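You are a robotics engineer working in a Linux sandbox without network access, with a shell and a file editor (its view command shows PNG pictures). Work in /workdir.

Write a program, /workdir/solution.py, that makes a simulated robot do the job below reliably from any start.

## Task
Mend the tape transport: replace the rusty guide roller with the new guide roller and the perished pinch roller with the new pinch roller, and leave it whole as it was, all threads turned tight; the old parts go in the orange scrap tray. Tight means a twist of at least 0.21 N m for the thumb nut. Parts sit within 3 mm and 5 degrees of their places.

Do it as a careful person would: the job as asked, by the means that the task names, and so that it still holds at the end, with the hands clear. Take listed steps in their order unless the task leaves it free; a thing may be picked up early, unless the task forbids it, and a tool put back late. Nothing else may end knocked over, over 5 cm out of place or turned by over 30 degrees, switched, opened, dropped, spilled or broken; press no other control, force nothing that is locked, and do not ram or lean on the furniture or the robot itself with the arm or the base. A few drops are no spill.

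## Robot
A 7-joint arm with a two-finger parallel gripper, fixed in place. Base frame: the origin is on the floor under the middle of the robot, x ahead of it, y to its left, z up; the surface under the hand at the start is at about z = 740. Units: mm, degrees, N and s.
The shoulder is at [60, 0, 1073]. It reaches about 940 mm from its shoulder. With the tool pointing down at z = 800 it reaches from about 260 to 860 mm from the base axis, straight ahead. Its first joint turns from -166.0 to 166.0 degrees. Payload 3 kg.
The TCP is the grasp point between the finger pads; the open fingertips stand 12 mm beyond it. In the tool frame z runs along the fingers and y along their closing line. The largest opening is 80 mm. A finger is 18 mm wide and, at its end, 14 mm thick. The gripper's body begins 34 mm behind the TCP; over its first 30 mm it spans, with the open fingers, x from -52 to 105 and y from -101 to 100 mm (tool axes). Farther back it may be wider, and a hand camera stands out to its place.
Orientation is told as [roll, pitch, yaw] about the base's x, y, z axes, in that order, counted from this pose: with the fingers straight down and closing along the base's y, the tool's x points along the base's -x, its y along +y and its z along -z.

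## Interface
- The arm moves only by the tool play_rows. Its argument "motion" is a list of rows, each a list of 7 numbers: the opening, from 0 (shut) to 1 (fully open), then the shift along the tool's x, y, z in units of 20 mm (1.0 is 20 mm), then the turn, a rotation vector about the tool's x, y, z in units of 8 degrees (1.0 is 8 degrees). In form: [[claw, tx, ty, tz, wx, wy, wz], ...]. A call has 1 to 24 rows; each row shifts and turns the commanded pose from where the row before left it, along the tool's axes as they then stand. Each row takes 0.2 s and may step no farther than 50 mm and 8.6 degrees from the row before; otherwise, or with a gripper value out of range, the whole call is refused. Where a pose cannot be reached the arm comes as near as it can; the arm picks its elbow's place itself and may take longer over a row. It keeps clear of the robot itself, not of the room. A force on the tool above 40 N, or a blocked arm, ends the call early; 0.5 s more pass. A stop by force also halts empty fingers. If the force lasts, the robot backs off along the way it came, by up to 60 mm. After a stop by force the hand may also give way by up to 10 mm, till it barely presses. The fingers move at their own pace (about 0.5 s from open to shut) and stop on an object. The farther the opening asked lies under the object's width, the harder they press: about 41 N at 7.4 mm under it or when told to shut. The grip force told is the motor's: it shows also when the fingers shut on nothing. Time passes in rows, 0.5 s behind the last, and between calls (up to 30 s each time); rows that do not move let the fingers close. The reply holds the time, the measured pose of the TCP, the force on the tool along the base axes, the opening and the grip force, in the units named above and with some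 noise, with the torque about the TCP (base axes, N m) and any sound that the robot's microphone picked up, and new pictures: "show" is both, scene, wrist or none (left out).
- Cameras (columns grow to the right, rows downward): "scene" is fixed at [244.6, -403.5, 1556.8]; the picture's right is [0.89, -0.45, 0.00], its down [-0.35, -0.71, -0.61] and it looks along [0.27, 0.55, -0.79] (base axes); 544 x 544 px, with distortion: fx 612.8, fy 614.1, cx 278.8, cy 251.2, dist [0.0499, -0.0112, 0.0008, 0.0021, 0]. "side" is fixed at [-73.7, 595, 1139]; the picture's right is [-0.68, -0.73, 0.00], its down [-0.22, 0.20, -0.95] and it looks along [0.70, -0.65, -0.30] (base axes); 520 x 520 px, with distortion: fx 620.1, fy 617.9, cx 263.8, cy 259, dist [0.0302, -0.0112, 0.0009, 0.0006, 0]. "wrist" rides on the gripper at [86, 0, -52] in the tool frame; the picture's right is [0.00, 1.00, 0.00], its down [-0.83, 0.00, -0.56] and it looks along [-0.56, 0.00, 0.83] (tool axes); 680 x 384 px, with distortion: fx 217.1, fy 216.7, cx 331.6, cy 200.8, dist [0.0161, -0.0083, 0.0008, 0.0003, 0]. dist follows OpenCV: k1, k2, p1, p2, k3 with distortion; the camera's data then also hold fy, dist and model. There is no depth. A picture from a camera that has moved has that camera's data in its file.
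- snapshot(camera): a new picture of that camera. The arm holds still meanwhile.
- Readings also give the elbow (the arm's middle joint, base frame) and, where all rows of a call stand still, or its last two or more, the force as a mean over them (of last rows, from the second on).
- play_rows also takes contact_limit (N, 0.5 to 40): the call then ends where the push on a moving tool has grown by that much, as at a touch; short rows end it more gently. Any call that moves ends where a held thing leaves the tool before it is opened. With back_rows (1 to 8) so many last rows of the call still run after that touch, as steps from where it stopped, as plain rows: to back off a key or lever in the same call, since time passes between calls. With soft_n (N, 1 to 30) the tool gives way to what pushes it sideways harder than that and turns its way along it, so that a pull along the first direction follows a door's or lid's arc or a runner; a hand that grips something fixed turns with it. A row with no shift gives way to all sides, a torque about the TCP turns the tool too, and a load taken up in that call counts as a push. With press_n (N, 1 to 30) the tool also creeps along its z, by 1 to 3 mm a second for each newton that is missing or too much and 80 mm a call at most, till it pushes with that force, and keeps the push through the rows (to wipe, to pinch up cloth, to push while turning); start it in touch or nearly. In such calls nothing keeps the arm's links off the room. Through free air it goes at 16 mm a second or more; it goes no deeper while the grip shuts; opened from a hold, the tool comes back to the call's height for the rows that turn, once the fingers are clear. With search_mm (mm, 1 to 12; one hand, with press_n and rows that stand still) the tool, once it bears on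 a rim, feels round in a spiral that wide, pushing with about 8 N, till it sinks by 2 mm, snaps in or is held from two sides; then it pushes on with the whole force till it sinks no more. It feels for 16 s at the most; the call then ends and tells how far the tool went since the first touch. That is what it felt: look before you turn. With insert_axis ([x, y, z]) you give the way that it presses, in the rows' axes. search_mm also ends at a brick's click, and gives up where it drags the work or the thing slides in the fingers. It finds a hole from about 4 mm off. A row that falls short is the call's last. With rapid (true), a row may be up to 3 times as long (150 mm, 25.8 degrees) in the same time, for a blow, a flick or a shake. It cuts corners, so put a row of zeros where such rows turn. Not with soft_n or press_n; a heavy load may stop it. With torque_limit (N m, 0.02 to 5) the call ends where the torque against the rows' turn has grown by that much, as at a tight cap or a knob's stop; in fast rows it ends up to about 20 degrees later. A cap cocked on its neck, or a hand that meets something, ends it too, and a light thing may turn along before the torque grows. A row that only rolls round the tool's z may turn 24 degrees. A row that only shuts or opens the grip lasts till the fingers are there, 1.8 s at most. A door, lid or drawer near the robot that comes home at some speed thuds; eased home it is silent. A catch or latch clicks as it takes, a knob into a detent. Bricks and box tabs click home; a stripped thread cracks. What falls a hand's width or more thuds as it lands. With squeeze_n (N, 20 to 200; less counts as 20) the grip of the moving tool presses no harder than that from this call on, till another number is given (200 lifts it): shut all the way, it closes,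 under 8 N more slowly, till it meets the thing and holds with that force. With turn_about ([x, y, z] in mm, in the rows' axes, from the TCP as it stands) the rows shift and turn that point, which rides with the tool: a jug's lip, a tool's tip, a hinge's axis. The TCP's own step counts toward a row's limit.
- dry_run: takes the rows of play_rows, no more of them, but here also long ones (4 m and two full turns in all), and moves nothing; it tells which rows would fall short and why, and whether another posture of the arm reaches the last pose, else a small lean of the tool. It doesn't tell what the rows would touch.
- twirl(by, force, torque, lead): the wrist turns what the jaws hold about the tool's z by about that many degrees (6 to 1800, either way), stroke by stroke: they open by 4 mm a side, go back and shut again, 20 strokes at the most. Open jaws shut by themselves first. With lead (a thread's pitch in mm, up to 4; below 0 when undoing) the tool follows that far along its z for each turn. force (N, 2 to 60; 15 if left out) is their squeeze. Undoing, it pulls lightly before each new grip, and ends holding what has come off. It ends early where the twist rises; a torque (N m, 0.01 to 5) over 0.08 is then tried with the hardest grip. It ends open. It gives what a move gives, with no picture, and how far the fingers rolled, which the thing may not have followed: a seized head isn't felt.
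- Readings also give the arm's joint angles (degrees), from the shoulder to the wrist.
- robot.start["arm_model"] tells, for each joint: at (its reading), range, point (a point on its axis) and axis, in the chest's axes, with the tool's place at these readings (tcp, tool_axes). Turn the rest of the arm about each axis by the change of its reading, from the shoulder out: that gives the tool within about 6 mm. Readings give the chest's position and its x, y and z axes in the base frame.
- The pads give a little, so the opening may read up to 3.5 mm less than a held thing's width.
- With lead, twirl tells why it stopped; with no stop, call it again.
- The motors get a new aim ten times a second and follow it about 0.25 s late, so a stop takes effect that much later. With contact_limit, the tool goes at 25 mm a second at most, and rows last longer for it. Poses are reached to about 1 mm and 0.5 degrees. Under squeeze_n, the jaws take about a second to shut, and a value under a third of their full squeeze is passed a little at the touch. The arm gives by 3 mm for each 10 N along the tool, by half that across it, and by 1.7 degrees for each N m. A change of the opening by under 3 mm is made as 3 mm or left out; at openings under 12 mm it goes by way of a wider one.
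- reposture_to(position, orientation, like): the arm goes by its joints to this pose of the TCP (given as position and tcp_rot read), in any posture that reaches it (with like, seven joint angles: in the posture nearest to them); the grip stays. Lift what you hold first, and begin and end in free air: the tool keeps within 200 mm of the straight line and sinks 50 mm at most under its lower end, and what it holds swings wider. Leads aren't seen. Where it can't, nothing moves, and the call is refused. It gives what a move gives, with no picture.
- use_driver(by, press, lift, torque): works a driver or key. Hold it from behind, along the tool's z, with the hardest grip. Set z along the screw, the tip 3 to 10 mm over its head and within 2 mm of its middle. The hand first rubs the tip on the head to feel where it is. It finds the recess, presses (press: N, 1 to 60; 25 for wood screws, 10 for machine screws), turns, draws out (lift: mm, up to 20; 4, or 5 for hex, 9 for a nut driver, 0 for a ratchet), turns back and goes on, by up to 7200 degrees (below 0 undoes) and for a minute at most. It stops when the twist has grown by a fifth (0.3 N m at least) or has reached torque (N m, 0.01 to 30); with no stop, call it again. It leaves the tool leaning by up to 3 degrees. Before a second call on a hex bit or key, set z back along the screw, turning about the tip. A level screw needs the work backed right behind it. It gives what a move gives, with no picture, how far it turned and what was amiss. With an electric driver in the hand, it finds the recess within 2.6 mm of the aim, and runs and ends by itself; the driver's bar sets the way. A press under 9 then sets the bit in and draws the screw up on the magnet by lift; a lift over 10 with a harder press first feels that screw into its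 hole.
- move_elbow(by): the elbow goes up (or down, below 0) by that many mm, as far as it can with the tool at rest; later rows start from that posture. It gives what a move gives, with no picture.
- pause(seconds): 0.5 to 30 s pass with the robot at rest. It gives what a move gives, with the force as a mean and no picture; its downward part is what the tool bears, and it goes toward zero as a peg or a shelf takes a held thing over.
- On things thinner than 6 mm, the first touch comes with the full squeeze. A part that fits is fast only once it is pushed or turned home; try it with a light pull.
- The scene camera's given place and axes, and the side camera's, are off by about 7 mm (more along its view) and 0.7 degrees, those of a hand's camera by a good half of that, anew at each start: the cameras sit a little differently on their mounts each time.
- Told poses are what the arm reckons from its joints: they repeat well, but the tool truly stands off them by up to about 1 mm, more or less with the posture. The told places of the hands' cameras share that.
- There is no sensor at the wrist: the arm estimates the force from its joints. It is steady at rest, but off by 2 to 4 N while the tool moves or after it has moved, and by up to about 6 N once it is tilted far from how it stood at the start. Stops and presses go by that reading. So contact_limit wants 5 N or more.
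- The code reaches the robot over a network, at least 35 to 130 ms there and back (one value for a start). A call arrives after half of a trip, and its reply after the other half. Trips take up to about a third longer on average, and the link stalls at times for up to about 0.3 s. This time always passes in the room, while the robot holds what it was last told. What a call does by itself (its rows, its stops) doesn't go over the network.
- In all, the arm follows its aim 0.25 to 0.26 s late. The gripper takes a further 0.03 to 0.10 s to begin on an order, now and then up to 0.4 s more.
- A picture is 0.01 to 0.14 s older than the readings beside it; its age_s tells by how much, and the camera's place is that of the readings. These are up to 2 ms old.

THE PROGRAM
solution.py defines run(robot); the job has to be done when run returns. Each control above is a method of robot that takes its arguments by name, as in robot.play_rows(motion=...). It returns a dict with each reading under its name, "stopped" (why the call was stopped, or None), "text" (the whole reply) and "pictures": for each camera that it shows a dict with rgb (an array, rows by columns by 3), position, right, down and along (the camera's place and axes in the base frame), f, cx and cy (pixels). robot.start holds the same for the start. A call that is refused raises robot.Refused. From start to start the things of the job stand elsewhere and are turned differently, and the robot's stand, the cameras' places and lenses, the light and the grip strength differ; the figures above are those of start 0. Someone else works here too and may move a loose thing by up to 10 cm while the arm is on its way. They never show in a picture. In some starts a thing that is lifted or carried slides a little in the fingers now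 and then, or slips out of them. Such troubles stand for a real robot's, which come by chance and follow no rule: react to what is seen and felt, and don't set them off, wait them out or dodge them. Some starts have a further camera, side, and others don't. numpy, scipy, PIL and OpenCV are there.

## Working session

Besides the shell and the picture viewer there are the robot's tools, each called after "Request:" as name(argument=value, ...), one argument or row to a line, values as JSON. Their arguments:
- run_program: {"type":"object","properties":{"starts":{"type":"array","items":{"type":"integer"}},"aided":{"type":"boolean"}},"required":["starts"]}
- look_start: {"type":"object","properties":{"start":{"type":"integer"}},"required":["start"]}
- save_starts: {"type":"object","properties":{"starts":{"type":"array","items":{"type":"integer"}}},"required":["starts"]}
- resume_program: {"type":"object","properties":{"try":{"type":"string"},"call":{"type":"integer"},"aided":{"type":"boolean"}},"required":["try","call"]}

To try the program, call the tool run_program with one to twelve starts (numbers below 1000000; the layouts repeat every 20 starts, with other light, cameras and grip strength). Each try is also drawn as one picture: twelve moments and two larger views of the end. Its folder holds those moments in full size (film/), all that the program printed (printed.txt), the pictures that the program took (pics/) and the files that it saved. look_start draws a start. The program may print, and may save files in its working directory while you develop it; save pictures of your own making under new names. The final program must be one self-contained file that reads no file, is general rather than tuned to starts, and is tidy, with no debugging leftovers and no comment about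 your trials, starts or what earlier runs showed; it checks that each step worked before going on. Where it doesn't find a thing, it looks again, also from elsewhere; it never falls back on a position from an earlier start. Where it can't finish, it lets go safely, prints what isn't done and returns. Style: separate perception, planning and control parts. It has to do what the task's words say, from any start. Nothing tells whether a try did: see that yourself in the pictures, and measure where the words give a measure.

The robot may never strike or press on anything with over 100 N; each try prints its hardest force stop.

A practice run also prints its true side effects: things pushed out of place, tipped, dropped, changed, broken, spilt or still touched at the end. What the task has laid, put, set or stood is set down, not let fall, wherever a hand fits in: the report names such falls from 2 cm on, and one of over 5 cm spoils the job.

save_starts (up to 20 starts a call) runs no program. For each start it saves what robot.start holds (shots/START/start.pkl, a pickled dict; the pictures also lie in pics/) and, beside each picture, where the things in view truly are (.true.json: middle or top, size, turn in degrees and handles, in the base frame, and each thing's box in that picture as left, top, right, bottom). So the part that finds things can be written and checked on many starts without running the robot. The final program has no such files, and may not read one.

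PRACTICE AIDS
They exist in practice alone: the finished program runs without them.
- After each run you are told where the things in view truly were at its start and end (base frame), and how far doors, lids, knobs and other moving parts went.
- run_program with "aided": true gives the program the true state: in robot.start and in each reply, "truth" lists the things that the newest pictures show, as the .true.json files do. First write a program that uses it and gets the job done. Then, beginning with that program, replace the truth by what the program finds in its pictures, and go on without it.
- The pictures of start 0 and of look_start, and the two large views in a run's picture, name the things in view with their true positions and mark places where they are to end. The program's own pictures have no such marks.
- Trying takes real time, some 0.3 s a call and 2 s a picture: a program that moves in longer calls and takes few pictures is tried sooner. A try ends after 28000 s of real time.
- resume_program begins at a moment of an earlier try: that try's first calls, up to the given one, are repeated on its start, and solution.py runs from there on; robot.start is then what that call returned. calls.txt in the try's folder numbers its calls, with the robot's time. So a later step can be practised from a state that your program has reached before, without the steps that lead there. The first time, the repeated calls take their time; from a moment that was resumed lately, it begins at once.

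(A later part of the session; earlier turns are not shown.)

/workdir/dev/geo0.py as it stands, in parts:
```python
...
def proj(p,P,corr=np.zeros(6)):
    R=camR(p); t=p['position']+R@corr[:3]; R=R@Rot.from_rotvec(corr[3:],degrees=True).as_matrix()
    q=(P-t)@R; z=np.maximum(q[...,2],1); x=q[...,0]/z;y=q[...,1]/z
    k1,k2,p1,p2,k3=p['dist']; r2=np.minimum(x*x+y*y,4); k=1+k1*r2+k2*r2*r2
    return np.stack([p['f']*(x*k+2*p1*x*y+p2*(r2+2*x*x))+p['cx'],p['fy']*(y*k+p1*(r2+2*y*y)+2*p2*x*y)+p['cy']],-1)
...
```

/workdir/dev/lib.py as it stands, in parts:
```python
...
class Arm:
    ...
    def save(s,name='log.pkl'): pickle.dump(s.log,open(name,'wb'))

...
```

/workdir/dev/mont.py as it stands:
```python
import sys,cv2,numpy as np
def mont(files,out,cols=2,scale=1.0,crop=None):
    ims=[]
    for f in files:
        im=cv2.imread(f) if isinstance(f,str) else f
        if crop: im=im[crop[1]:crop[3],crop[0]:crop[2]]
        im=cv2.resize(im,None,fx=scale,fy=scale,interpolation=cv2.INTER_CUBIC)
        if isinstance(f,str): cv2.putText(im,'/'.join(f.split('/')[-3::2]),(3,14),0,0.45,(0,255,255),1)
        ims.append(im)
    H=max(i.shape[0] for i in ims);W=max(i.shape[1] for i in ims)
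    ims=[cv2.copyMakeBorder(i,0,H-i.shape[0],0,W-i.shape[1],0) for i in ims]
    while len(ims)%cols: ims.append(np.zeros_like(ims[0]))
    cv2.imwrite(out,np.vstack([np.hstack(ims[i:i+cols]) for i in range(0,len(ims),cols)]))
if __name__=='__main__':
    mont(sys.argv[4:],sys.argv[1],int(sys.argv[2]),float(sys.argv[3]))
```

View /tmp/a.png

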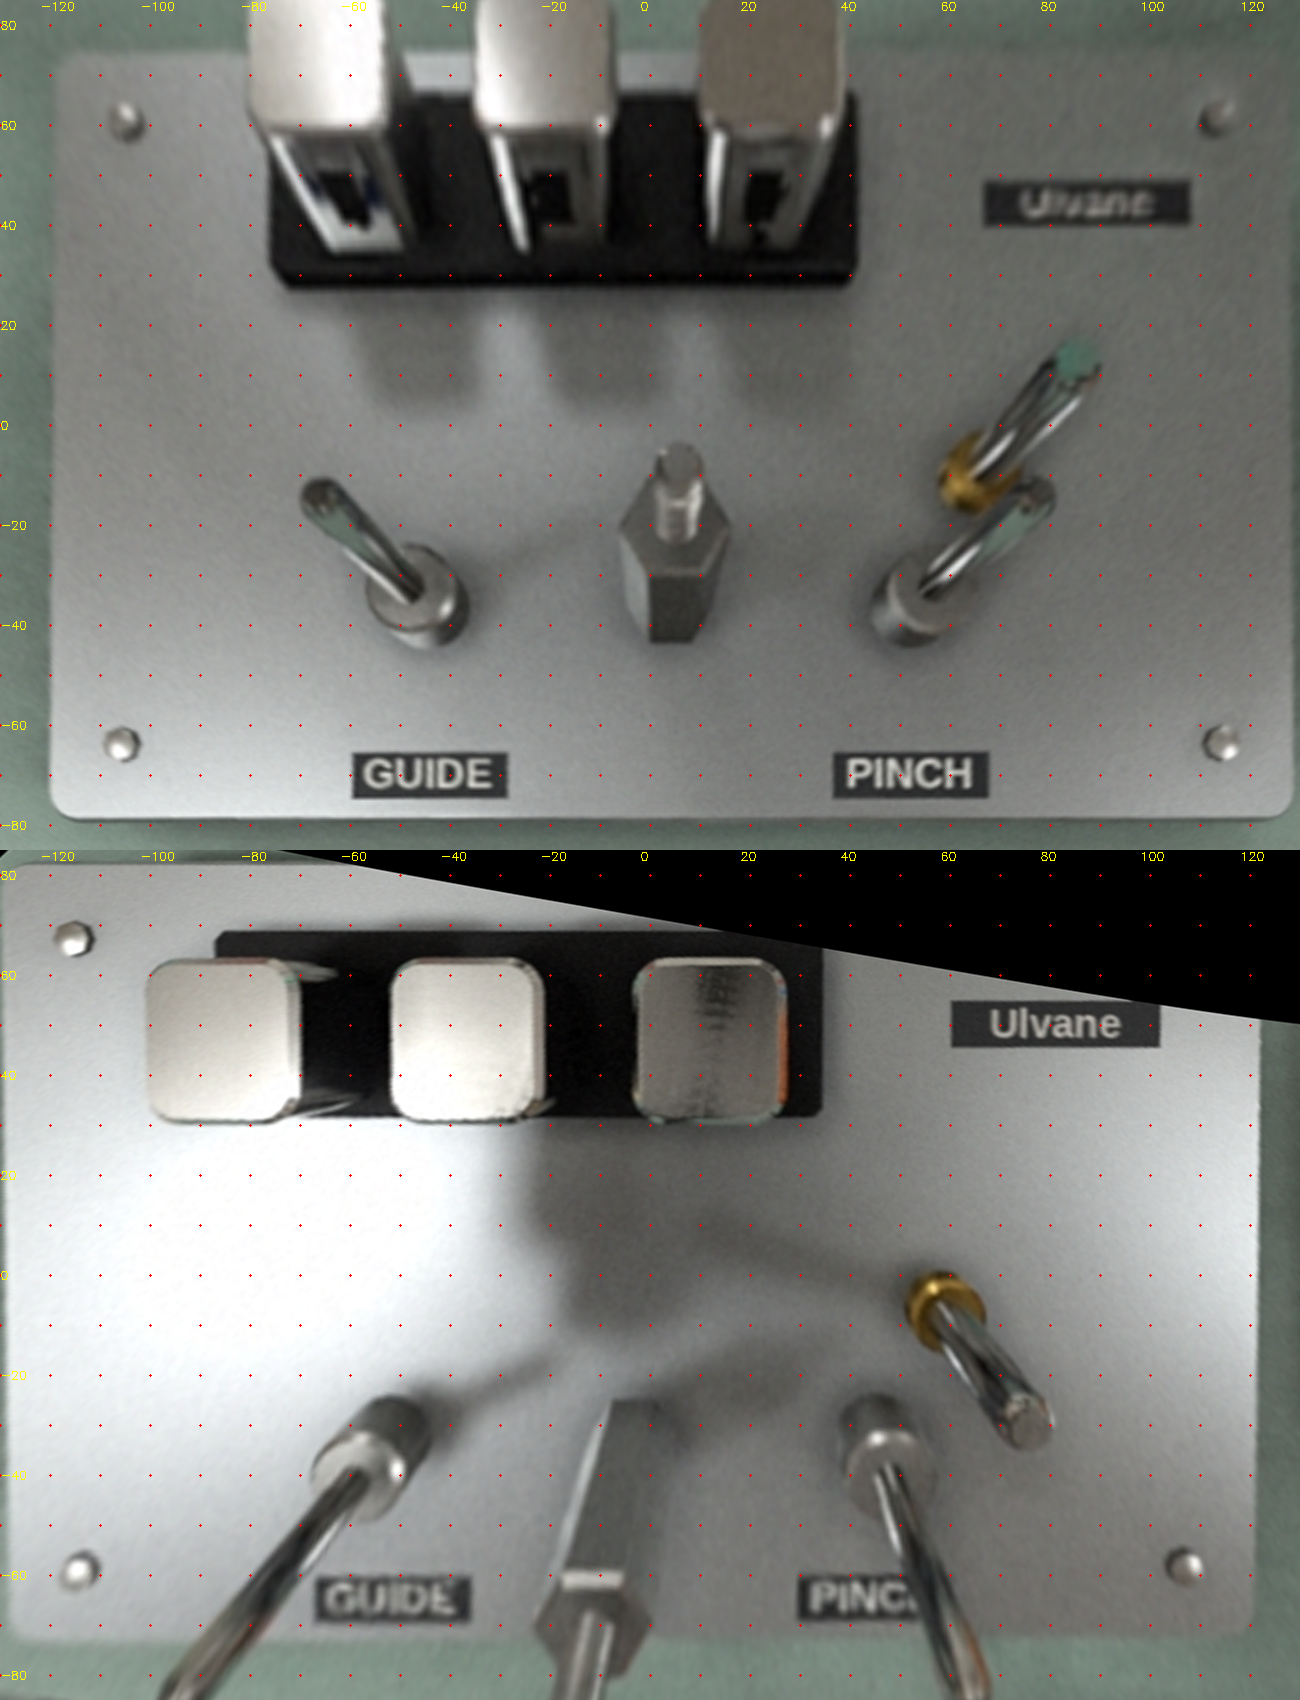

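```bash
mkdir -p /workdir/src; cd /workdir; cat > src/10_geometry.py <<'E'
"""Mend the tape transport: swap both rollers, refit the bridge and tighten the thumb nut.

Lengths are in mm, angles in degrees, forces in N. Poses are 4 x 4 matrices.
The file has five parts: geometry, models of the things, perception, planning and control;
the job itself comes last.
"""
from collections import namedtuple

import cv2
import numpy as np
from scipy.spatial.transform import Rotation

# ======================================================================================
# Geometry
# ======================================================================================

UP = np.array([0.0, 0.0, 1.0])
TOOL_DOWN = np.diag([-1.0, 1.0, -1.0])


def frame(position=(0, 0, 0), rotation=None):
    pose = np.eye(4)
    pose[:3, 3] = position
    if rotation is not None:
        pose[:3, :3] = rotation
    return pose


def turn(vector):
    """The rotation matrix of a rotation vector in degrees."""
    return cv2.Rodrigues(np.radians(np.asarray(vector, float)))[0]


def turn_vector(rotation):
    return Rotation.from_matrix(rotation).as_rotvec(degrees=True)


def about_z(angle):
    return turn([0, 0, angle])


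def inverse(pose):
    return frame(-pose[:3, :3].T @ pose[:3, 3], pose[:3, :3].T)


def place(pose, points):
    return np.asarray(points, float) @ pose[:3, :3].T + pose[:3, 3]


def shifted(pose, step):
    return frame(pose[:3, 3] + step, pose[:3, :3])


def raised(pose, height):
    return shifted(pose, height * UP)


def unit(vectors):
    return vectors / np.maximum(np.linalg.norm(vectors, axis=-1, keepdims=True), 1e-9)


def wrap(angle):
    return (angle + 180.0) % 360.0 - 180.0


def bearing(vector):
    return float(np.degrees(np.arctan2(vector[1], vector[0])))


def heading(angle):
    return about_z(angle)[:, 0]


def angle_between(a, b):
    return float(np.degrees(np.arccos(np.clip(unit(a) @ unit(b), -1, 1))))


def turn_onto(a, b):
    """The smallest rotation that takes direction a to direction b."""
    axis = np.cross(a, b)
    if np.linalg.norm(axis) < 1e-9:
        axis = np.cross(a, [0.6, 0.8, 0.001])
    return turn(unit(axis) * angle_between(a, b))


def tilt_of(pose):
    return angle_between(pose[:3, 2], UP)


def flat_distance(a, b):
    return float(np.hypot(a[0] - b[0], a[1] - b[1]))


def tool_pose(position, yaw, pitch=0.0):
    """The tool pointing down; at yaw 0 the camera is on its -x side, and pitch raises it."""
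    return frame(position, about_z(yaw) @ turn([0, pitch, 0]) @ TOOL_DOWN)


def yaw_of(tool):
    return bearing(tool[:3, 1]) - 90.0

E
cat > src/20_shapes.py <<'E'

# ======================================================================================
# Models of the things
# ======================================================================================

# What sets the inner side of an edge apart from the outer one.
ANY, DARKER, REDDER, YELLOWER, LIGHTER = range(5)

Edges = namedtuple("Edges", "points tangents outward cue facing")


def join_edges(pieces):
    return Edges(*(np.concatenate(column) for column in zip(*pieces)))


def crease(points, tangents, face_a, face_b, eye, cue):
    """Edge samples between two faces; the cue holds only where they form an outline."""
    points, tangents, face_a, face_b = np.broadcast_arrays(points, tangents, face_a, face_b)
    sees_a = ((eye - points) * face_a).sum(1) > 0
    sees_b = ((eye - points) * face_b).sum(1) > 0
    return Edges(points, tangents, unit(face_a + face_b), np.where(sees_a & sees_b, ANY, cue),
                 sees_a | sees_b)


def spokes(radius, spacing=1.6):
    count = max(12, int(2 * np.pi * round(radius) / spacing))
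    angles = np.linspace(0, 2 * np.pi, count, endpoint=False)
    return np.stack([np.cos(angles), np.sin(angles), np.zeros(count)], 1)


def along(a, b, spacing):
    """Points on the segment from a to b that stay clear of its ends."""
    a, b = np.asarray(a, float), np.asarray(b, float)
    count = max(3, int(round(np.linalg.norm(b - a)) / spacing))
    return a + np.outer((np.arange(count) + 1) / (count + 1), b - a)


class Cylinder:
    """A solid round a vertical axis."""

    def __init__(self, radius, bottom, top, material, at=(0, 0), cue=ANY, rims=True):
        self.radius, self.bottom, self.top = radius, bottom, top
        self.material, self.cue, self.rims = material, cue, rims
        self.at = np.array([*at, 0.0])

    def edges(self, eye):
        pieces = []
        radial = spokes(self.radius)
        for height, side in ((self.top, UP), (self.bottom, -UP)) if self.rims else ():
            rim = self.at + self.radius * radial + height * UP
            pieces.append(crease(rim, np.cross(UP, radial), radial, side, eye, self.cue))
        to_eye = eye - self.at
        reach = np.hypot(*to_eye[:2])
        spread = np.degrees(np.arccos(min(1.0, self.radius / max(reach, 1e-6))))
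        for sign in (-1, 1):
            out = heading(bearing(to_eye) + sign * spread)
            foot = self.at + self.radius * out
            line = along(foot + self.bottom * UP, foot + self.top * UP, 2.0)
            ones = np.ones((len(line), 1))
            useful = reach > 1.5 * self.radius and self.top - self.bottom > 5
            pieces.append(Edges(line, ones * UP, ones * out, np.full(len(line), self.cue),
                                np.full(len(line), useful)))
        return join_edges(pieces)

    def surface(self):
        """Points on the faces, with their normals."""
        radial = spokes(self.radius, 6.0)
        points, normals = [], []
        for share in (0.3, 0.7) if self.top - self.bottom > 5 else ():
            points.append(self.radius * radial + (self.bottom + share * (self.top - self.bottom)) * UP)
            normals.append(radial)
        for height, side in ((self.top, UP), (self.bottom, -UP)):
            for share in (0.6, 0.8):
                points.append(share * self.radius * radial + height * UP)
                normals.append(np.broadcast_to(side, radial.shape))
        return self.at + np.concatenate(points), np.concatenate(normals)

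    def blocks(self, points, eye, margin):
        """Whether the line from each point to the eye passes through the solid."""
        start, step = points - self.at, eye - points
        near, far = slab(start[:, 2], step[:, 2], self.bottom - margin, self.top + margin)
        a = np.maximum((step[:, :2] ** 2).sum(1), 1e-9)
        b = (start[:, :2] * step[:, :2]).sum(1)
        c = (start[:, :2] ** 2).sum(1) - (self.radius + margin) ** 2
        root = np.sqrt(np.maximum(b * b - a * c, 0))
        return (np.maximum(np.maximum(near, (-b - root) / a), 0)
                < np.minimum(np.minimum(far, (root - b) / a), 1))

    def distance(self, points):
        """Distance of points from the solid, negative inside."""
        radial = np.hypot(*(points - self.at)[..., :2].T) - self.radius
        axial = np.maximum(self.bottom - points[..., 2], points[..., 2] - self.top)
        return outside(np.stack([radial, axial], -1))


class Box:
    def __init__(self, low, high, material, cue=ANY, spacing=3.0):
        self.low, self.high = np.array(low, float), np.array(high, float)
        self.material, self.cue, self.spacing = material, cue, spacing

    def edges(self, eye):
        pieces = []
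        axes = np.eye(3)
        for i, j, k in ((0, 1, 2), (1, 2, 0), (2, 0, 1)):
            for sign_j, sign_k in ((-1, -1), (-1, 1), (1, -1), (1, 1)):
                a = np.where(sign_j * axes[j] + sign_k * axes[k] > 0, self.high, self.low)
                line = along(a, a + axes[i] * (self.high - self.low), self.spacing)
                piece = crease(line, axes[i], sign_j * axes[j], sign_k * axes[k], eye, self.cue)
                pieces.append(piece._replace(facing=piece.facing & (self.high[i] - self.low[i] > 6)))
        return join_edges(pieces)

    def surface(self):
        size = self.high - self.low
        inner = [np.linspace(0, 1, max(2, int(length / 7)) + 2)[1:-1] for length in size]
        points, normals = [], []
        for axis in range(3):
            for end in (0, 1):
                shares = [[end] if i == axis else inner[i] for i in range(3)]
                grid = np.stack(np.meshgrid(*shares), -1).reshape(-1, 3)
                points.append(self.low + grid * size)
                normals.append(np.broadcast_to(np.eye(3)[axis] * (2 * end - 1), grid.shape))
        return np.concatenate(points), np.concatenate(normals)

    def blocks(self, points, eye, margin):
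        near, far = slab(points, eye - points, self.low - margin, self.high + margin)
        return np.maximum(near.max(1), 0) < np.minimum(far.min(1), 1)

    def distance(self, points):
        return outside(np.maximum(self.low - points, points - self.high))


def slab(start, step, low, high):
    """The stretch of start + t * step that lies between low and high."""
    step = np.where(np.abs(step) < 1e-9, 1e-9, step)
    a, b = (low - start) / step, (high - start) / step
    return np.minimum(a, b), np.maximum(a, b)


def outside(excess):
    return np.linalg.norm(np.maximum(excess, 0), axis=-1) + np.minimum(excess.max(-1), 0)


class Mark:
    """A flat outline on a face, such as a hole or a label."""

    def __init__(self, points, outward, normal, cue):
        self.points, self.normal, self.cue = points, np.asarray(normal, float), cue
        self.outward = np.broadcast_to(np.asarray(outward, float), points.shape)

    def edges(self, eye):
        return Edges(self.points, np.cross(self.normal, self.outward), self.outward,
                     np.full(len(self.points), self.cue),
                     unit(eye - self.points) @ self.normal > 0.15)


def hole(radius, centre, normal=UP):
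    radial = spokes(radius, 1.0)
    return Mark(centre + radius * radial, radial, normal, DARKER)


def rectangle(centre, length, width, cue, spacing=1.5, corner=0.5):
    """The four sides of a level rectangle, without its corners."""
    x, y = np.array([1.0, 0, 0]), np.array([0, 1.0, 0])
    sides = []
    for out, half, run, span in ((x, length / 2, y, width / 2), (y, width / 2, x, length / 2)):
        for sign in (-1, 1):
            middle = centre + sign * half * out
            line = along(middle - (span - corner) * run, middle + (span - corner) * run, spacing)
            sides.append(Mark(line, sign * out, UP, cue))
    return sides


class Shape:
    """A rigid thing: its solids, and the outlines that a picture is matched with."""

    def __init__(self, name, solids, marks=(), outlined=None):
        self.name, self.solids = name, list(solids)
        self.outlines = list(marks) + (self.solids if outlined is None else list(outlined))

    def blocks(self, points, eye, margin):
        hit = np.zeros(len(points), bool)
        for solid in self.solids:
            hit |= solid.blocks(points, eye, margin)
        return hit

    def edges(self, eye):
        """All edge samples; `facing` tells which of them the eye can see."""
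        edges = join_edges([outline.edges(eye) for outline in self.outlines])
        hidden = self.blocks(edges.points + 0.1 * edges.outward, eye, -0.15)
        return edges._replace(facing=edges.facing & ~hidden)

    def patches(self, eye):
        """Visible points of the surface, for each material."""
        for solid in self.solids:
            points, normals = solid.surface()
            seen = (unit(eye - points) * normals).sum(1) > 0.25
            seen &= ~self.blocks(points + 0.3 * normals, eye, -0.1)
            yield solid.material, points[seen]

    def distance(self, points):
        return np.min([solid.distance(points) for solid in self.solids], axis=0)

E
cat > src/40_view.py <<'E'

# ======================================================================================
# Perception
# ======================================================================================

# Colour weights that give each cue's contrast, indexed by the cue.
CUE_WEIGHTS = np.array([[0, 0, 0], [-0.33, -0.34, -0.33], [0.8, -0.5, -0.3], [0.45, 0.3, -0.75],
                        [0.33, 0.34, 0.33]], np.float32)


def sample(image, pixels):
    """Bilinear samples of an image at an array of pixels."""
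    flat = np.asarray(pixels, np.float32).reshape(-1, 2)
    padded = np.concatenate([flat, np.zeros((1024 - len(flat) % 1024, 2), np.float32)])
    values = cv2.remap(image, padded.reshape(-1, 1024, 2), None, cv2.INTER_LINEAR,
                       borderMode=cv2.BORDER_REPLICATE)
    values = values.reshape(-1, *image.shape[2:])[:len(flat)]
    return values.reshape(*np.shape(pixels)[:-1], *image.shape[2:])


class View:
    """A picture with its camera."""

    def __init__(self, picture, correction=None):
        axes = np.array([picture["right"], picture["down"], picture["along"]], float).T
        self.told = frame(picture["position"], Rotation.from_matrix(axes).as_matrix())
        self.pose = self.told if correction is None else self.told @ correction
        self.focal = np.array([picture["f"], picture.get("fy", picture["f"])], float)
        self.centre = np.array([picture["cx"], picture["cy"]], float)
        self.lens = np.array(picture.get("dist", np.zeros(5)), float)
        self.image = cv2.GaussianBlur(np.asarray(picture["rgb"], np.float32), (0, 0), 0.6)
        self.size = np.array(self.image.shape[1::-1])
        self.in_front = []      # (shape, pose) of things known to hide part of the picture

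    @property
    def eye(self):
        return self.pose[:3, 3]

    def pixels(self, points):
        """Where points, given in the camera's own frame, show."""
        depth = np.maximum(points[..., 2], 1.0)
        x, y = points[..., 0] / depth, points[..., 1] / depth
        k1, k2, p1, p2, k3 = self.lens
        r2 = np.minimum(x * x + y * y, 4.0)
        radial = 1 + r2 * (k1 + r2 * (k2 + r2 * k3))
        bent = np.stack([x * radial + 2 * p1 * x * y + p2 * (r2 + 2 * x * x),
                         y * radial + p1 * (r2 + 2 * y * y) + 2 * p2 * x * y], -1)
        return bent * self.focal + self.centre

    def project(self, points):
        return self.pixels(place(inverse(self.pose), points))

    def contains(self, pixels, margin=2):
        return ((pixels >= margin) & (pixels <= self.size - 1 - margin)).all(-1)

    def hides(self, points, margin=1.0):
        hit = np.zeros(len(points), bool)
        for shape, pose in self.in_front:
            back = inverse(pose)
            hit |= shape.blocks(place(back, points), place(back, self.eye), margin)
        return hit

    def visible_edges(self, shape, pose):
        """The shape's edge samples in sight: their indices, data, pixels and pixel normals."""
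        edges = shape.edges(place(inverse(pose), self.eye))
        index = np.flatnonzero(edges.facing)
        index = index[~self.hides(place(pose, edges.points[index]))]
        edges = Edges(*(column[index] for column in edges))
        at, ahead, beside = self.project(place(pose, np.stack(
            [edges.points, edges.points + 0.2 * edges.tangents, edges.points + 0.2 * edges.outward])))
        normals = unit(ahead - at)[:, ::-1] * [1, -1]
        normals *= np.where(((beside - at) * normals).sum(1) < 0, -1, 1)[:, None]
        keep = self.contains(at, 4)
        return index[keep], Edges(*(column[keep] for column in edges)), at[keep], normals[keep]

    def find_edges(self, at, normals, cues, reach):
        """Offset along each normal to the best nearby edge, and that edge's contrast."""
        steps = np.arange(-np.ceil(reach) - 1, np.ceil(reach) + 1.1, 0.5)
        line = at[:, None] + steps[None, :, None] * normals[:, None]
        sideways = (normals[:, ::-1] * [1, -1])[:, None]
        profile = sum(sample(self.image, line + k * sideways) for k in (-1, 0, 1)) / 3
        fall = profile[:, :-2] - profile[:, 2:]
        contrast = np.where((cues == ANY)[:, None], np.linalg.norm(fall, axis=2) / np.sqrt(3),
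                            (fall * CUE_WEIGHTS[cues][:, None]).sum(2))
        before, middle, after = contrast[:, :-2], contrast[:, 1:-1], contrast[:, 2:]
        offsets = steps[2:-2]
        merit = np.where((middle >= before) & (middle >= after), np.sqrt(np.maximum(middle, 0)), 0)
        merit = merit * np.exp(-0.5 * (offsets / (0.8 * reach)) ** 2)
        best = (np.arange(len(at)), merit.argmax(1))
        bend = np.minimum(before[best] - 2 * middle[best] + after[best], -1e-6)
        fine = np.clip(0.25 * (before[best] - after[best]) / bend, -0.25, 0.25)
        return offsets[best[1]] + fine, np.where(merit[best] > 0, middle[best], 0)

E
cat > dev/core.py <<'E'
import glob,os
_src=''.join(open(f).read() for f in sorted(glob.glob('/workdir/src/*.py')))
exec(compile(_src,'solution_dev','exec'))
import pickle,json,sys
def overlay(view,items,scale=3,crop=None,pad=25):
    im=cv2.resize(np.clip(view.image,0,255).astype(np.uint8)[:,:,::-1],None,fx=scale,fy=scale,interpolation=cv2.INTER_CUBIC)
    allp=[]
    for shape,pose in items:
        i,e,at,n=view.visible_edges(shape,pose)
        allp.append(at)
        for p,c in zip(at,e.cue):
            cv2.circle(im,tuple(np.round(((p+.5)*scale-.5)*16).astype(int)),12,[(255,255,0),(0,255,0),(255,0,255),(255,0,0),(0,0,255)][c],-1,cv2.LINE_AA,4)
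    if crop=='auto':
        a=np.concatenate(allp)
        if len(a)==0: return im[:50,:50]
        crop=(*np.maximum(a.min(0)-pad,0).astype(int),*(a.max(0)+pad).astype(int))
    if crop: im=im[crop[1]*scale:crop[3]*scale,crop[0]*scale:crop[2]*scale]
    return im
def geofit(views,build,x0,reaches=(6,4,3,2,1.5,1.5),sig=None,corr=None,verbose=True):
    """build(x) -> (correction, [(view index, shape, pose)])"""
    from scipy.optimize import least_squares
    x=np.array(x0,float); x0=x.copy(); sig=np.full(len(x),10.) if sig is None else np.array(sig,float)
    for reach in reaches:
        C,items=build(x); M=[]
        for k,shape,pose in items:
            v=views[k]; v.pose=v.told@C
            idx,e,at,n=v.visible_edges(shape,pose)
            off,st=v.find_edges(at,n,e.cue,reach)
            M.append((idx,at+off[:,None]*n,n,st/np.sqrt(st*st+64),shape.edges(place(inverse(pose),v.eye)).points.shape))
        def res(x):
            C,items=build(x); out=[]
            for (k,shape,pose),(idx,tg,n,w,shp) in zip(items,M):
                v=views[k]; v.pose=v.told@C
                P=np.concatenate([o.edges(place(inverse(pose),v.eye)).points for o in shape.outlines])
                assert P.shape==shp
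                out.append(((v.project(place(pose,P[idx]))-tg)*n).sum(1)*w)
            return out
        for it in range(2):
            r=np.concatenate(res(x)); J=np.stack([(np.concatenate(res(x+1e-3*d))-r)/1e-3 for d in np.eye(len(x))],1)
            w=1/(1+(r/(0.25*reach))**2)**2
            x=x-np.linalg.solve(J.T@(J*w[:,None])+np.diag(1/sig**2),J.T@(w*r)+(x-x0)/sig**2) if it==0 else x
            break
        if verbose: print(reach,'med',np.round(np.median(np.abs(r)),3),len(r))
    return x
E
cat > dev/g1.py <<'E'
import sys; sys.path.insert(0,'dev')
from core import *
from mont import mont
L=pickle.load(open('runs/005_start0/log.pkl','rb'))
ids=[1,6,8,11,14,18,21,25,27,28,29,30]
V=[View(L[i]['pic']) for i in ids]
names='cx cy cz rx ry rz px py pyaw lx ly lw lh ux uy uw uh hx0 hx1 hy0 hy1 hz W H'.split()
x0=[3,0,3,0,0,0,535,50,-90,46,-66,30,9,80,46,40,9,-77,35,30,64,3,240,150]
sig=[10]*6+[10]*3+[5]*15
ZT=float(sys.argv[1])
import core
def along_fixed(a,b,spacing):
    a,b=np.asarray(a,float),np.asarray(b,float); L=np.linalg.norm(b-a)
    count=5 if L<15 else 12 if L<60 else 30
    return a+np.outer((np.arange(count)+1)/(count+1),b-a)
core.along=along_fixed
def plate(x):
    d=dict(zip(names,x))
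    marks=rectangle(np.array([-d['lx'],d['ly'],0]),d['lw'],d['lh'],DARKER)+rectangle(np.array([d['lx'],d['ly'],0]),d['lw'],d['lh'],DARKER)+rectangle(np.array([d['ux'],d['uy'],0]),d['uw'],d['uh'],DARKER)+rectangle(np.zeros(3),d['W'],d['H'],ANY,corner=8)
    blk=Box([d['hx0'],d['hy0'],0],[d['hx1'],d['hy1'],d['hz']],'black',DARKER)
    class Sil:
        def edges(s,eye):
            e=blk.edges(eye); return e._replace(facing=e.facing&(e.cue!=ANY))
    heads=[Box([c-12,34,0],[c+12,60,28],'steel') for c in (-58,-21,16)]
    return Shape('plate',[blk]+heads,marks,[Sil()])
def build(x):
    C=frame(x[:3],turn(x[3:6])); P=frame([x[6],x[7],ZT],about_z(x[8])); s=plate(x)
    return C,[(k,s,P) for k in range(len(V))]
x0[:3]=[-3.5,0.5,3]
for rnd in range(2):
    x=geofit(V,build,x0 if rnd==0 else x,(12,12,8,8,5,5,3,3,2,2) if rnd==0 else (2,2,1.5,1.5),sig,verbose=rnd==1)
print({n:round(float(v),2) for n,v in zip(names,x)})
C,it=build(x)
for v in V: v.pose=v.told@C
mont([overlay(V[k],[it[k][1:]],2) for k in (8,9)],'/tmp/a.png',1)
E
python3 dev/g1.py 764
```

```text
2 med 0.164 2788
2 med 0.164 2788
1.5 med 0.155 2786
1.5 med 0.155 2786
{'cx': -3.8, 'cy': 1.47, 'cz': 4.07, 'rx': -0.18, 'ry': 1.12, 'rz': 0.85, 'px': 532.44, 'py': 49.66, 'pyaw': -90.14, 'lx': 45.59, 'ly': -64.79, 'lw': 24.82, 'lh': 7.17, 'ux': 78.32, 'uy': 45.05, 'uw': 39.15, 'uh': 8.52, 'hx0': -73.05, 'hx1': 35.75, 'hy0': 31.58, 'hy1': 66.45, 'hz': 2.69, 'W': 236.0, 'H': 144.1}
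```

View /tmp/a.png

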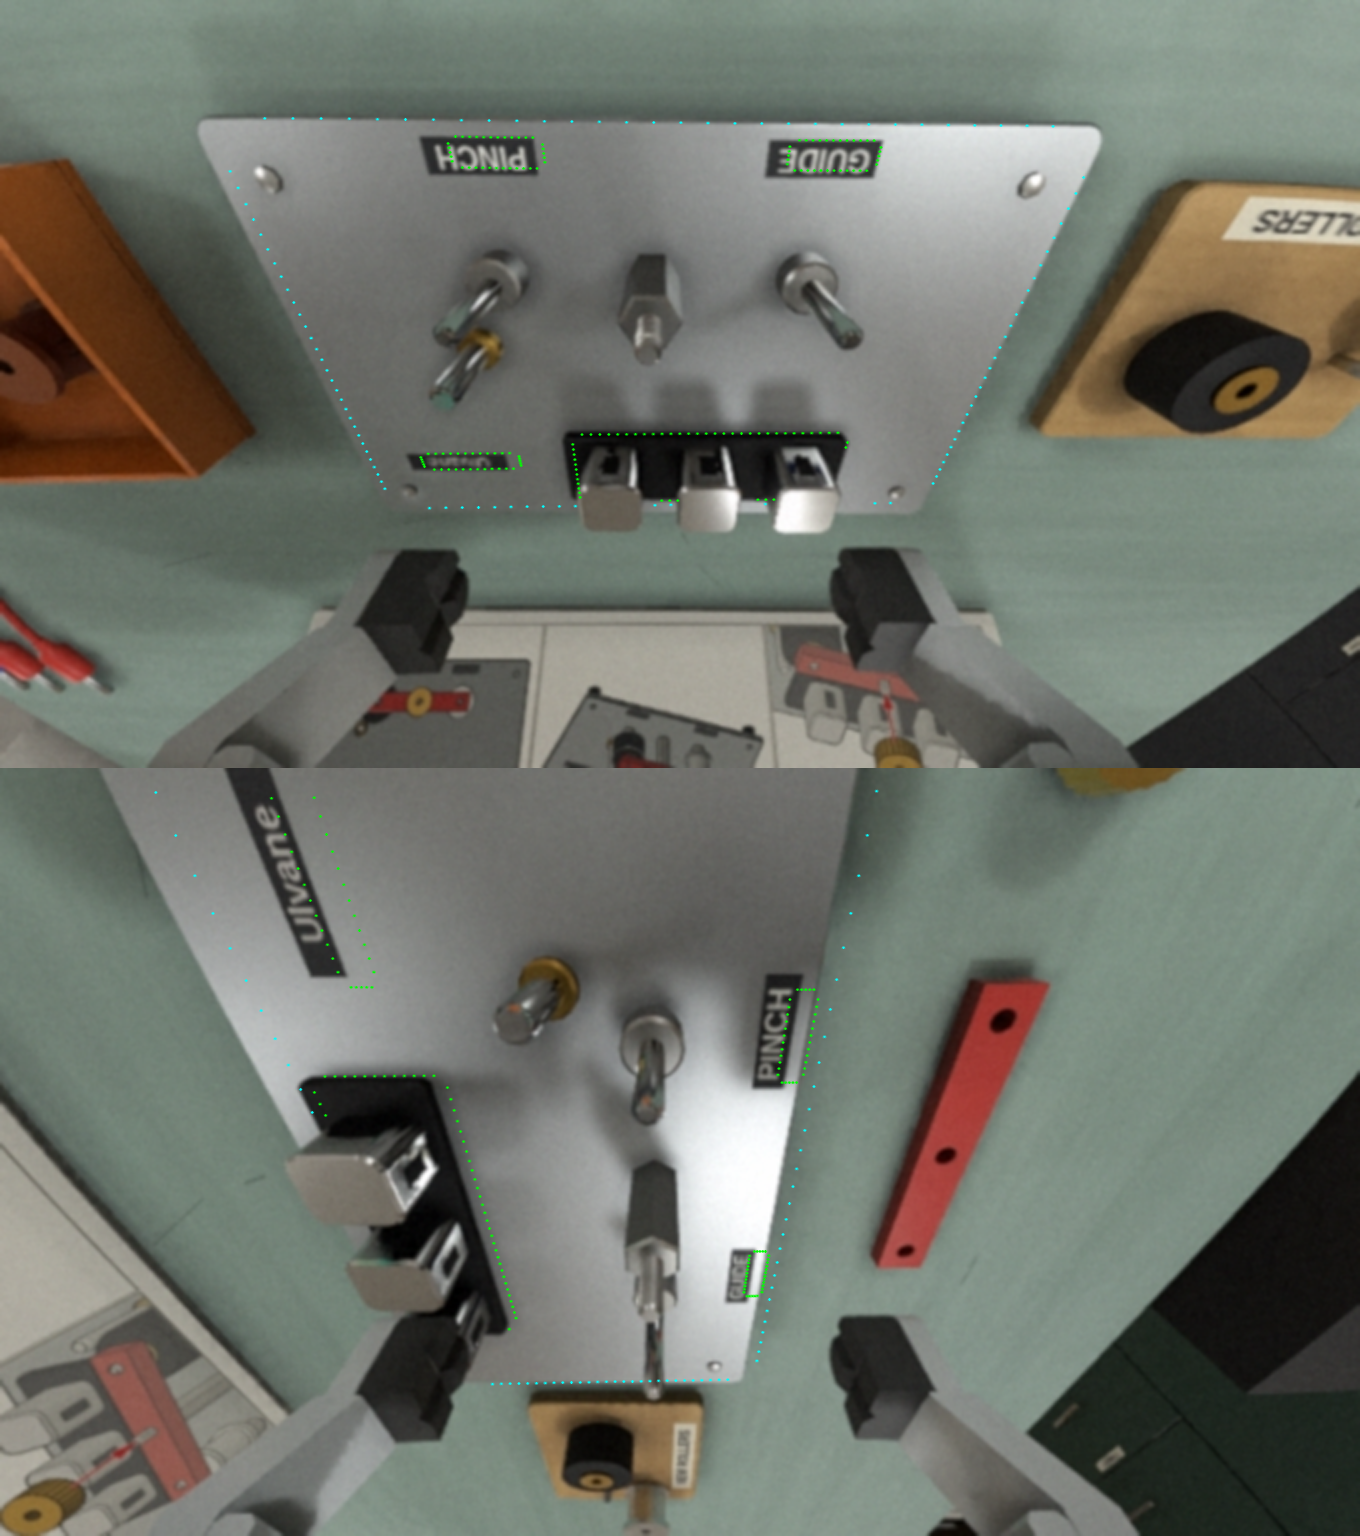

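```bash
cd /workdir; sed -i 's/x0\[:3\]=\[-3.5,0.5,3\]/x0[:3]=[4,0.5,3]/' dev/g1.py; sed -i 's/(12,12,8,8,5,5,3,3,2,2)/(8,8,5,5,3,3,2,2)/' dev/g1.py;  python3 dev/g1.py 764
```

```text
2 med 0.162 2737
2 med 0.16 2737
1.5 med 0.16 2737
1.5 med 0.157 2737
{'cx': 2.71, 'cy': 1.28, 'cz': 5.59, 'rx': -0.42, 'ry': 0.3, 'rz': 0.12, 'px': 535.68, 'py': 49.87, 'pyaw': -89.95, 'lx': 46.1, 'ly': -66.0, 'lw': 29.78, 'lh': 8.91, 'ux': 80.21, 'uy': 44.08, 'uw': 39.76, 'uh': 8.86, 'hx0': -74.47, 'hx1': 34.72, 'hy0': 27.71, 'hy1': 60.65, 'hz': 5.37, 'W': 238.43, 'H': 148.26}
```

```bash
cd /workdir; cat > dev/g2.py <<'E'
import sys; sys.path.insert(0,'dev')
from core import *
from mont import mont
import core
def along_fixed(a,b,spacing):
    a,b=np.asarray(a,float),np.asarray(b,float); L=np.linalg.norm(b-a)
    count=5 if L<14 else 12 if L<60 else 30
    return a+np.outer((np.arange(count)+1)/(count+1),b-a)
core.along=along_fixed
_sp=core.spokes
core.spokes=lambda r,s=1.6:_sp(12,2)
L=pickle.load(open('runs/002_start0/log.pkl','rb'))
L3=pickle.load(open('runs/003_start0/log.pkl','rb'))
V=[View(L[i]['pic']) for i in range(6)]+[View(L3[i]['pic']) for i in (4,5)]
D=dict(cx=2.7,cy=1.3,cz=5.6,rx=-.4,ry=.3,rz=.1,px=535.7,py=49.9,pyaw=-90,pz=764,bx=0,by=-34,bw=18,bl=112,bh=3.5,nR=14,nb=811,nt=822,nh=3,gR=15.5,gw=12,gf=2.5,pR=20,p0=775,p1=797,ex=46,hz=4.5,hy0=27.5,hy1=61,hx0=-75,hx1=35,W=238.5,H=148.5,
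 npx=535,npy=250,nR2=20,nz0=750,nz1=772,bR=9,bz=773,hR=3.2,ngx=509,ngy=327,ngR=15.5,ngw=12,ngf=2.5,ngh=3.2)
names=list(D); x0=np.array(list(D.values()),float)
def build(x):
    d=dict(zip(names,x))
    C=frame(x[:3],turn(x[3:6])); P=frame([d['px'],d['py'],d['pz']],about_z(d['pyaw'])); P0=frame([d['px'],d['py'],0],about_z(d['pyaw']))
    marks=rectangle(np.array([-46,-66,0.]),29.8,8.9,DARKER)+rectangle(np.array([46,-66,0.]),29.8,8.9,DARKER)+rectangle(np.array([80,44,0.]),39.8,8.9,DARKER)+rectangle(np.zeros(3),d['W'],d['H'],ANY,corner=8)
    blk=Box([d['hx0'],d['hy0'],0],[d['hx1'],d['hy1'],d['hz']],'black',DARKER)
    class Sil:
        def edges(s,eye):
            e=blk.edges(eye); return e._replace(facing=e.facing&(e.cue!=ANY))
    heads=[Box([c-12,32,0],[c+12,56,28],'steel') for c in (-56,-20,16)]
    pl=Shape('plate',[blk]+heads,marks,[Sil()])
    b=np.array([d['bx'],d['by'],0])
    at=b[:2]
    sol=[Box(b+[-d['bl']/2,-d['bw']/2,799],b+[d['bl']/2,d['bw']/2,807],'red',REDDER),Cylinder(d['nR'],d['nb'],d['nt'],'brass',at,YELLOWER),
      Cylinder(d['gR'],774,774+d['gf'],'r',(-46,-34),REDDER),Cylinder(d['gR'],798-d['gf'],798,'r',(-46,-34),REDDER),Cylinder(d['gw'],776,796,'r',(-46,-34),REDDER,rims=False),Cylinder(d['pR'],d['p0'],d['p1'],'r',(46,-34),DARKER)]
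    asm=Shape('asm',sol,[hole(d['bh'],b+[d['ex'],0,807]),hole(d['bh'],b+[-d['ex'],0,807]),hole(d['nh'],b+[0,0,d['nt']])])
    pin=Shape('p',[Cylinder(d['nR2'],d['nz0'],d['nz1'],'k',cue=DARKER),Cylinder(d['bR'],749,d['bz'],'k',cue=YELLOWER)],[hole(d['hR'],np.array([0,0,d['bz']]))])
    for v in V: v.in_front=[]
    return C,[(k,s,p) for k in range(len(V)) for s,p in((pl,P),(asm,P0))]+[(k,pin,frame([d['npx'],d['npy'],0])) for k in (0,1,2,3,7)]
x=geofit(V,build,x0,(3,3,2,2,1.5,1.5),np.full(len(x0),3.))
print({n:round(float(v),2) for n,v in zip(names,x)})
C,it=build(x)
for v in V: v.pose=v.told@C
mont([overlay(V[k],[i[1:] for i in it if i[0]==k],3,(180,40,680,280)) for k in (1,3)],'/tmp/a.png',1)
E
python3 dev/g2.py
```

```text
3 med 0.555 5903
3 med 0.342 5855
2 med 0.251 5852
2 med 0.229 5854
1.5 med 0.223 5867
1.5 med 0.218 5868
{'cx': 3.06, 'cy': 0.19, 'cz': 6.57, 'rx': -0.49, 'ry': 0.25, 'rz': 0.07, 'px': 535.7, 'py': 49.97, 'pyaw': -89.95, 'pz': 762.67, 'bx': -0.07, 'by': -33.97, 'bw': 17.87, 'bl': 112.27, 'bh': 3.49, 'nR': 13.79, 'nb': 810.4, 'nt': 821.9, 'nh': 3.0, 'gR': 15.45, 'gw': 11.88, 'gf': 0.66, 'pR': 20.05, 'p0': 776.45, 'p1': 796.2, 'ex': 46.18, 'hz': 5.08, 'hy0': 27.6, 'hy1': 60.72, 'hx0': -74.82, 'hx1': 34.86, 'W': 238.31, 'H': 148.24, 'npx': 535.48, 'npy': 250.27, 'nR2': 19.83, 'nz0': 747.99, 'nz1': 771.64, 'bR': 9.07, 'bz': 773.7, 'hR': 2.85, 'ngx': 509.0, 'ngy': 327.0, 'ngR': 15.5, 'ngw': 12.0, 'ngf': 2.5, 'ngh': 3.2}
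```

View /tmp/a.png

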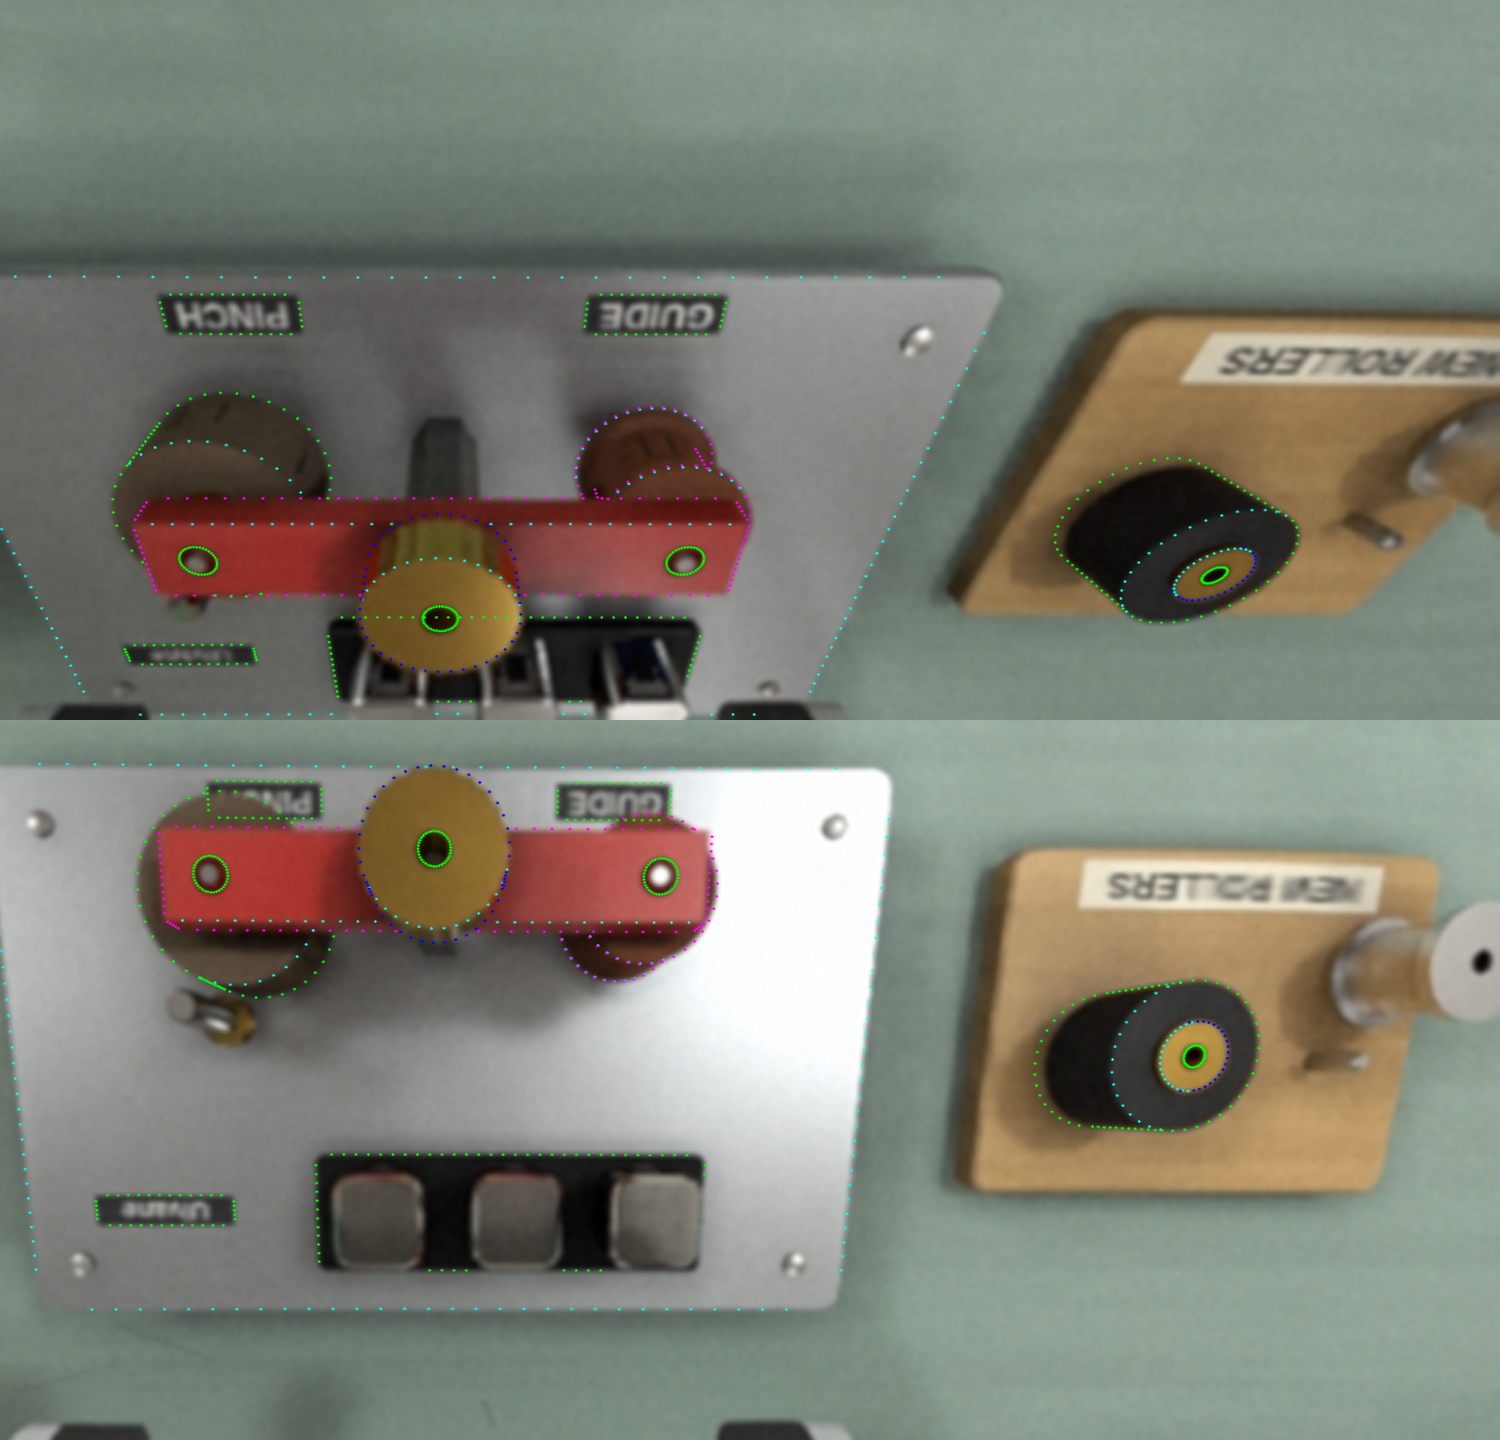

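```bash
cd /workdir; cat > dev/g3.py <<'E'
import sys; sys.path.insert(0,'dev')
from core import *
from mont import mont
L=pickle.load(open('runs/005_start0/log.pkl','rb'))
C=frame([3.06,.19,6.57],turn([-.49,.25,.07]))
Ts=[]
for l in L:
    if l['cam']!='wrist': continue
    v=View(l['pic'],C)
    T=frame(l['position'],Rotation.from_euler('xyz',l['tcp_rot'],degrees=True).as_matrix()@TOOL_DOWN)
    Ts.append(inverse(T)@v.told)
M=np.mean(Ts,0); print(np.round(M,4), np.std(Ts,0)[:3,3]); np.save('dev/mount.npy',M)
M=frame(M[:3,3],Rotation.from_matrix(M[:3,:3]).as_matrix())
ims=[]
for i,w in ((28,80.1),(11,51.6),(10,39.6)):
    v=View(L[i]['pic'],C); v.pose=M@C
    # rectify onto the plane x=+9
    s=14
    Y,Z=np.meshgrid(np.arange(w/2-8,w/2+28,1/s),np.arange(-30,20,1/s))
    row=[]
    for sg in (-1,1):
        P=np.stack([0*Y+9,sg*Y,Z],-1)
        im=sample(np.asarray(L[i]['pic']['rgb'],np.float32),v.project(P))
        im=np.ascontiguousarray((255*(im/255)**0.6).astype(np.uint8)[:,:,::-1])
        for y in range(-5,28,5):
            for z in range(-30,20,5): cv2.circle(im,(int((y+8)*s),int((z+30)*s)),2,(0,0,255) if y and z else (0,255,255),-1)
        row.append(im)
    ims+=row
mont(ims[:2]+ims[4:5],'/tmp/a.png',3)
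E
python3 dev/g3.py
```

```text
[[ 1.60000e-03 -8.26700e-01 -5.62600e-01  8.63750e+01]
 [ 1.00000e+00  1.20000e-03  1.00000e-03 -2.73400e-01]
 [-1.00000e-04 -5.62600e-01  8.26700e-01 -5.14933e+01]
 [ 0.00000e+00  0.00000e+00  0.00000e+00  1.00000e+00]] [0.48678163 0.21647753 0.16739204]
```

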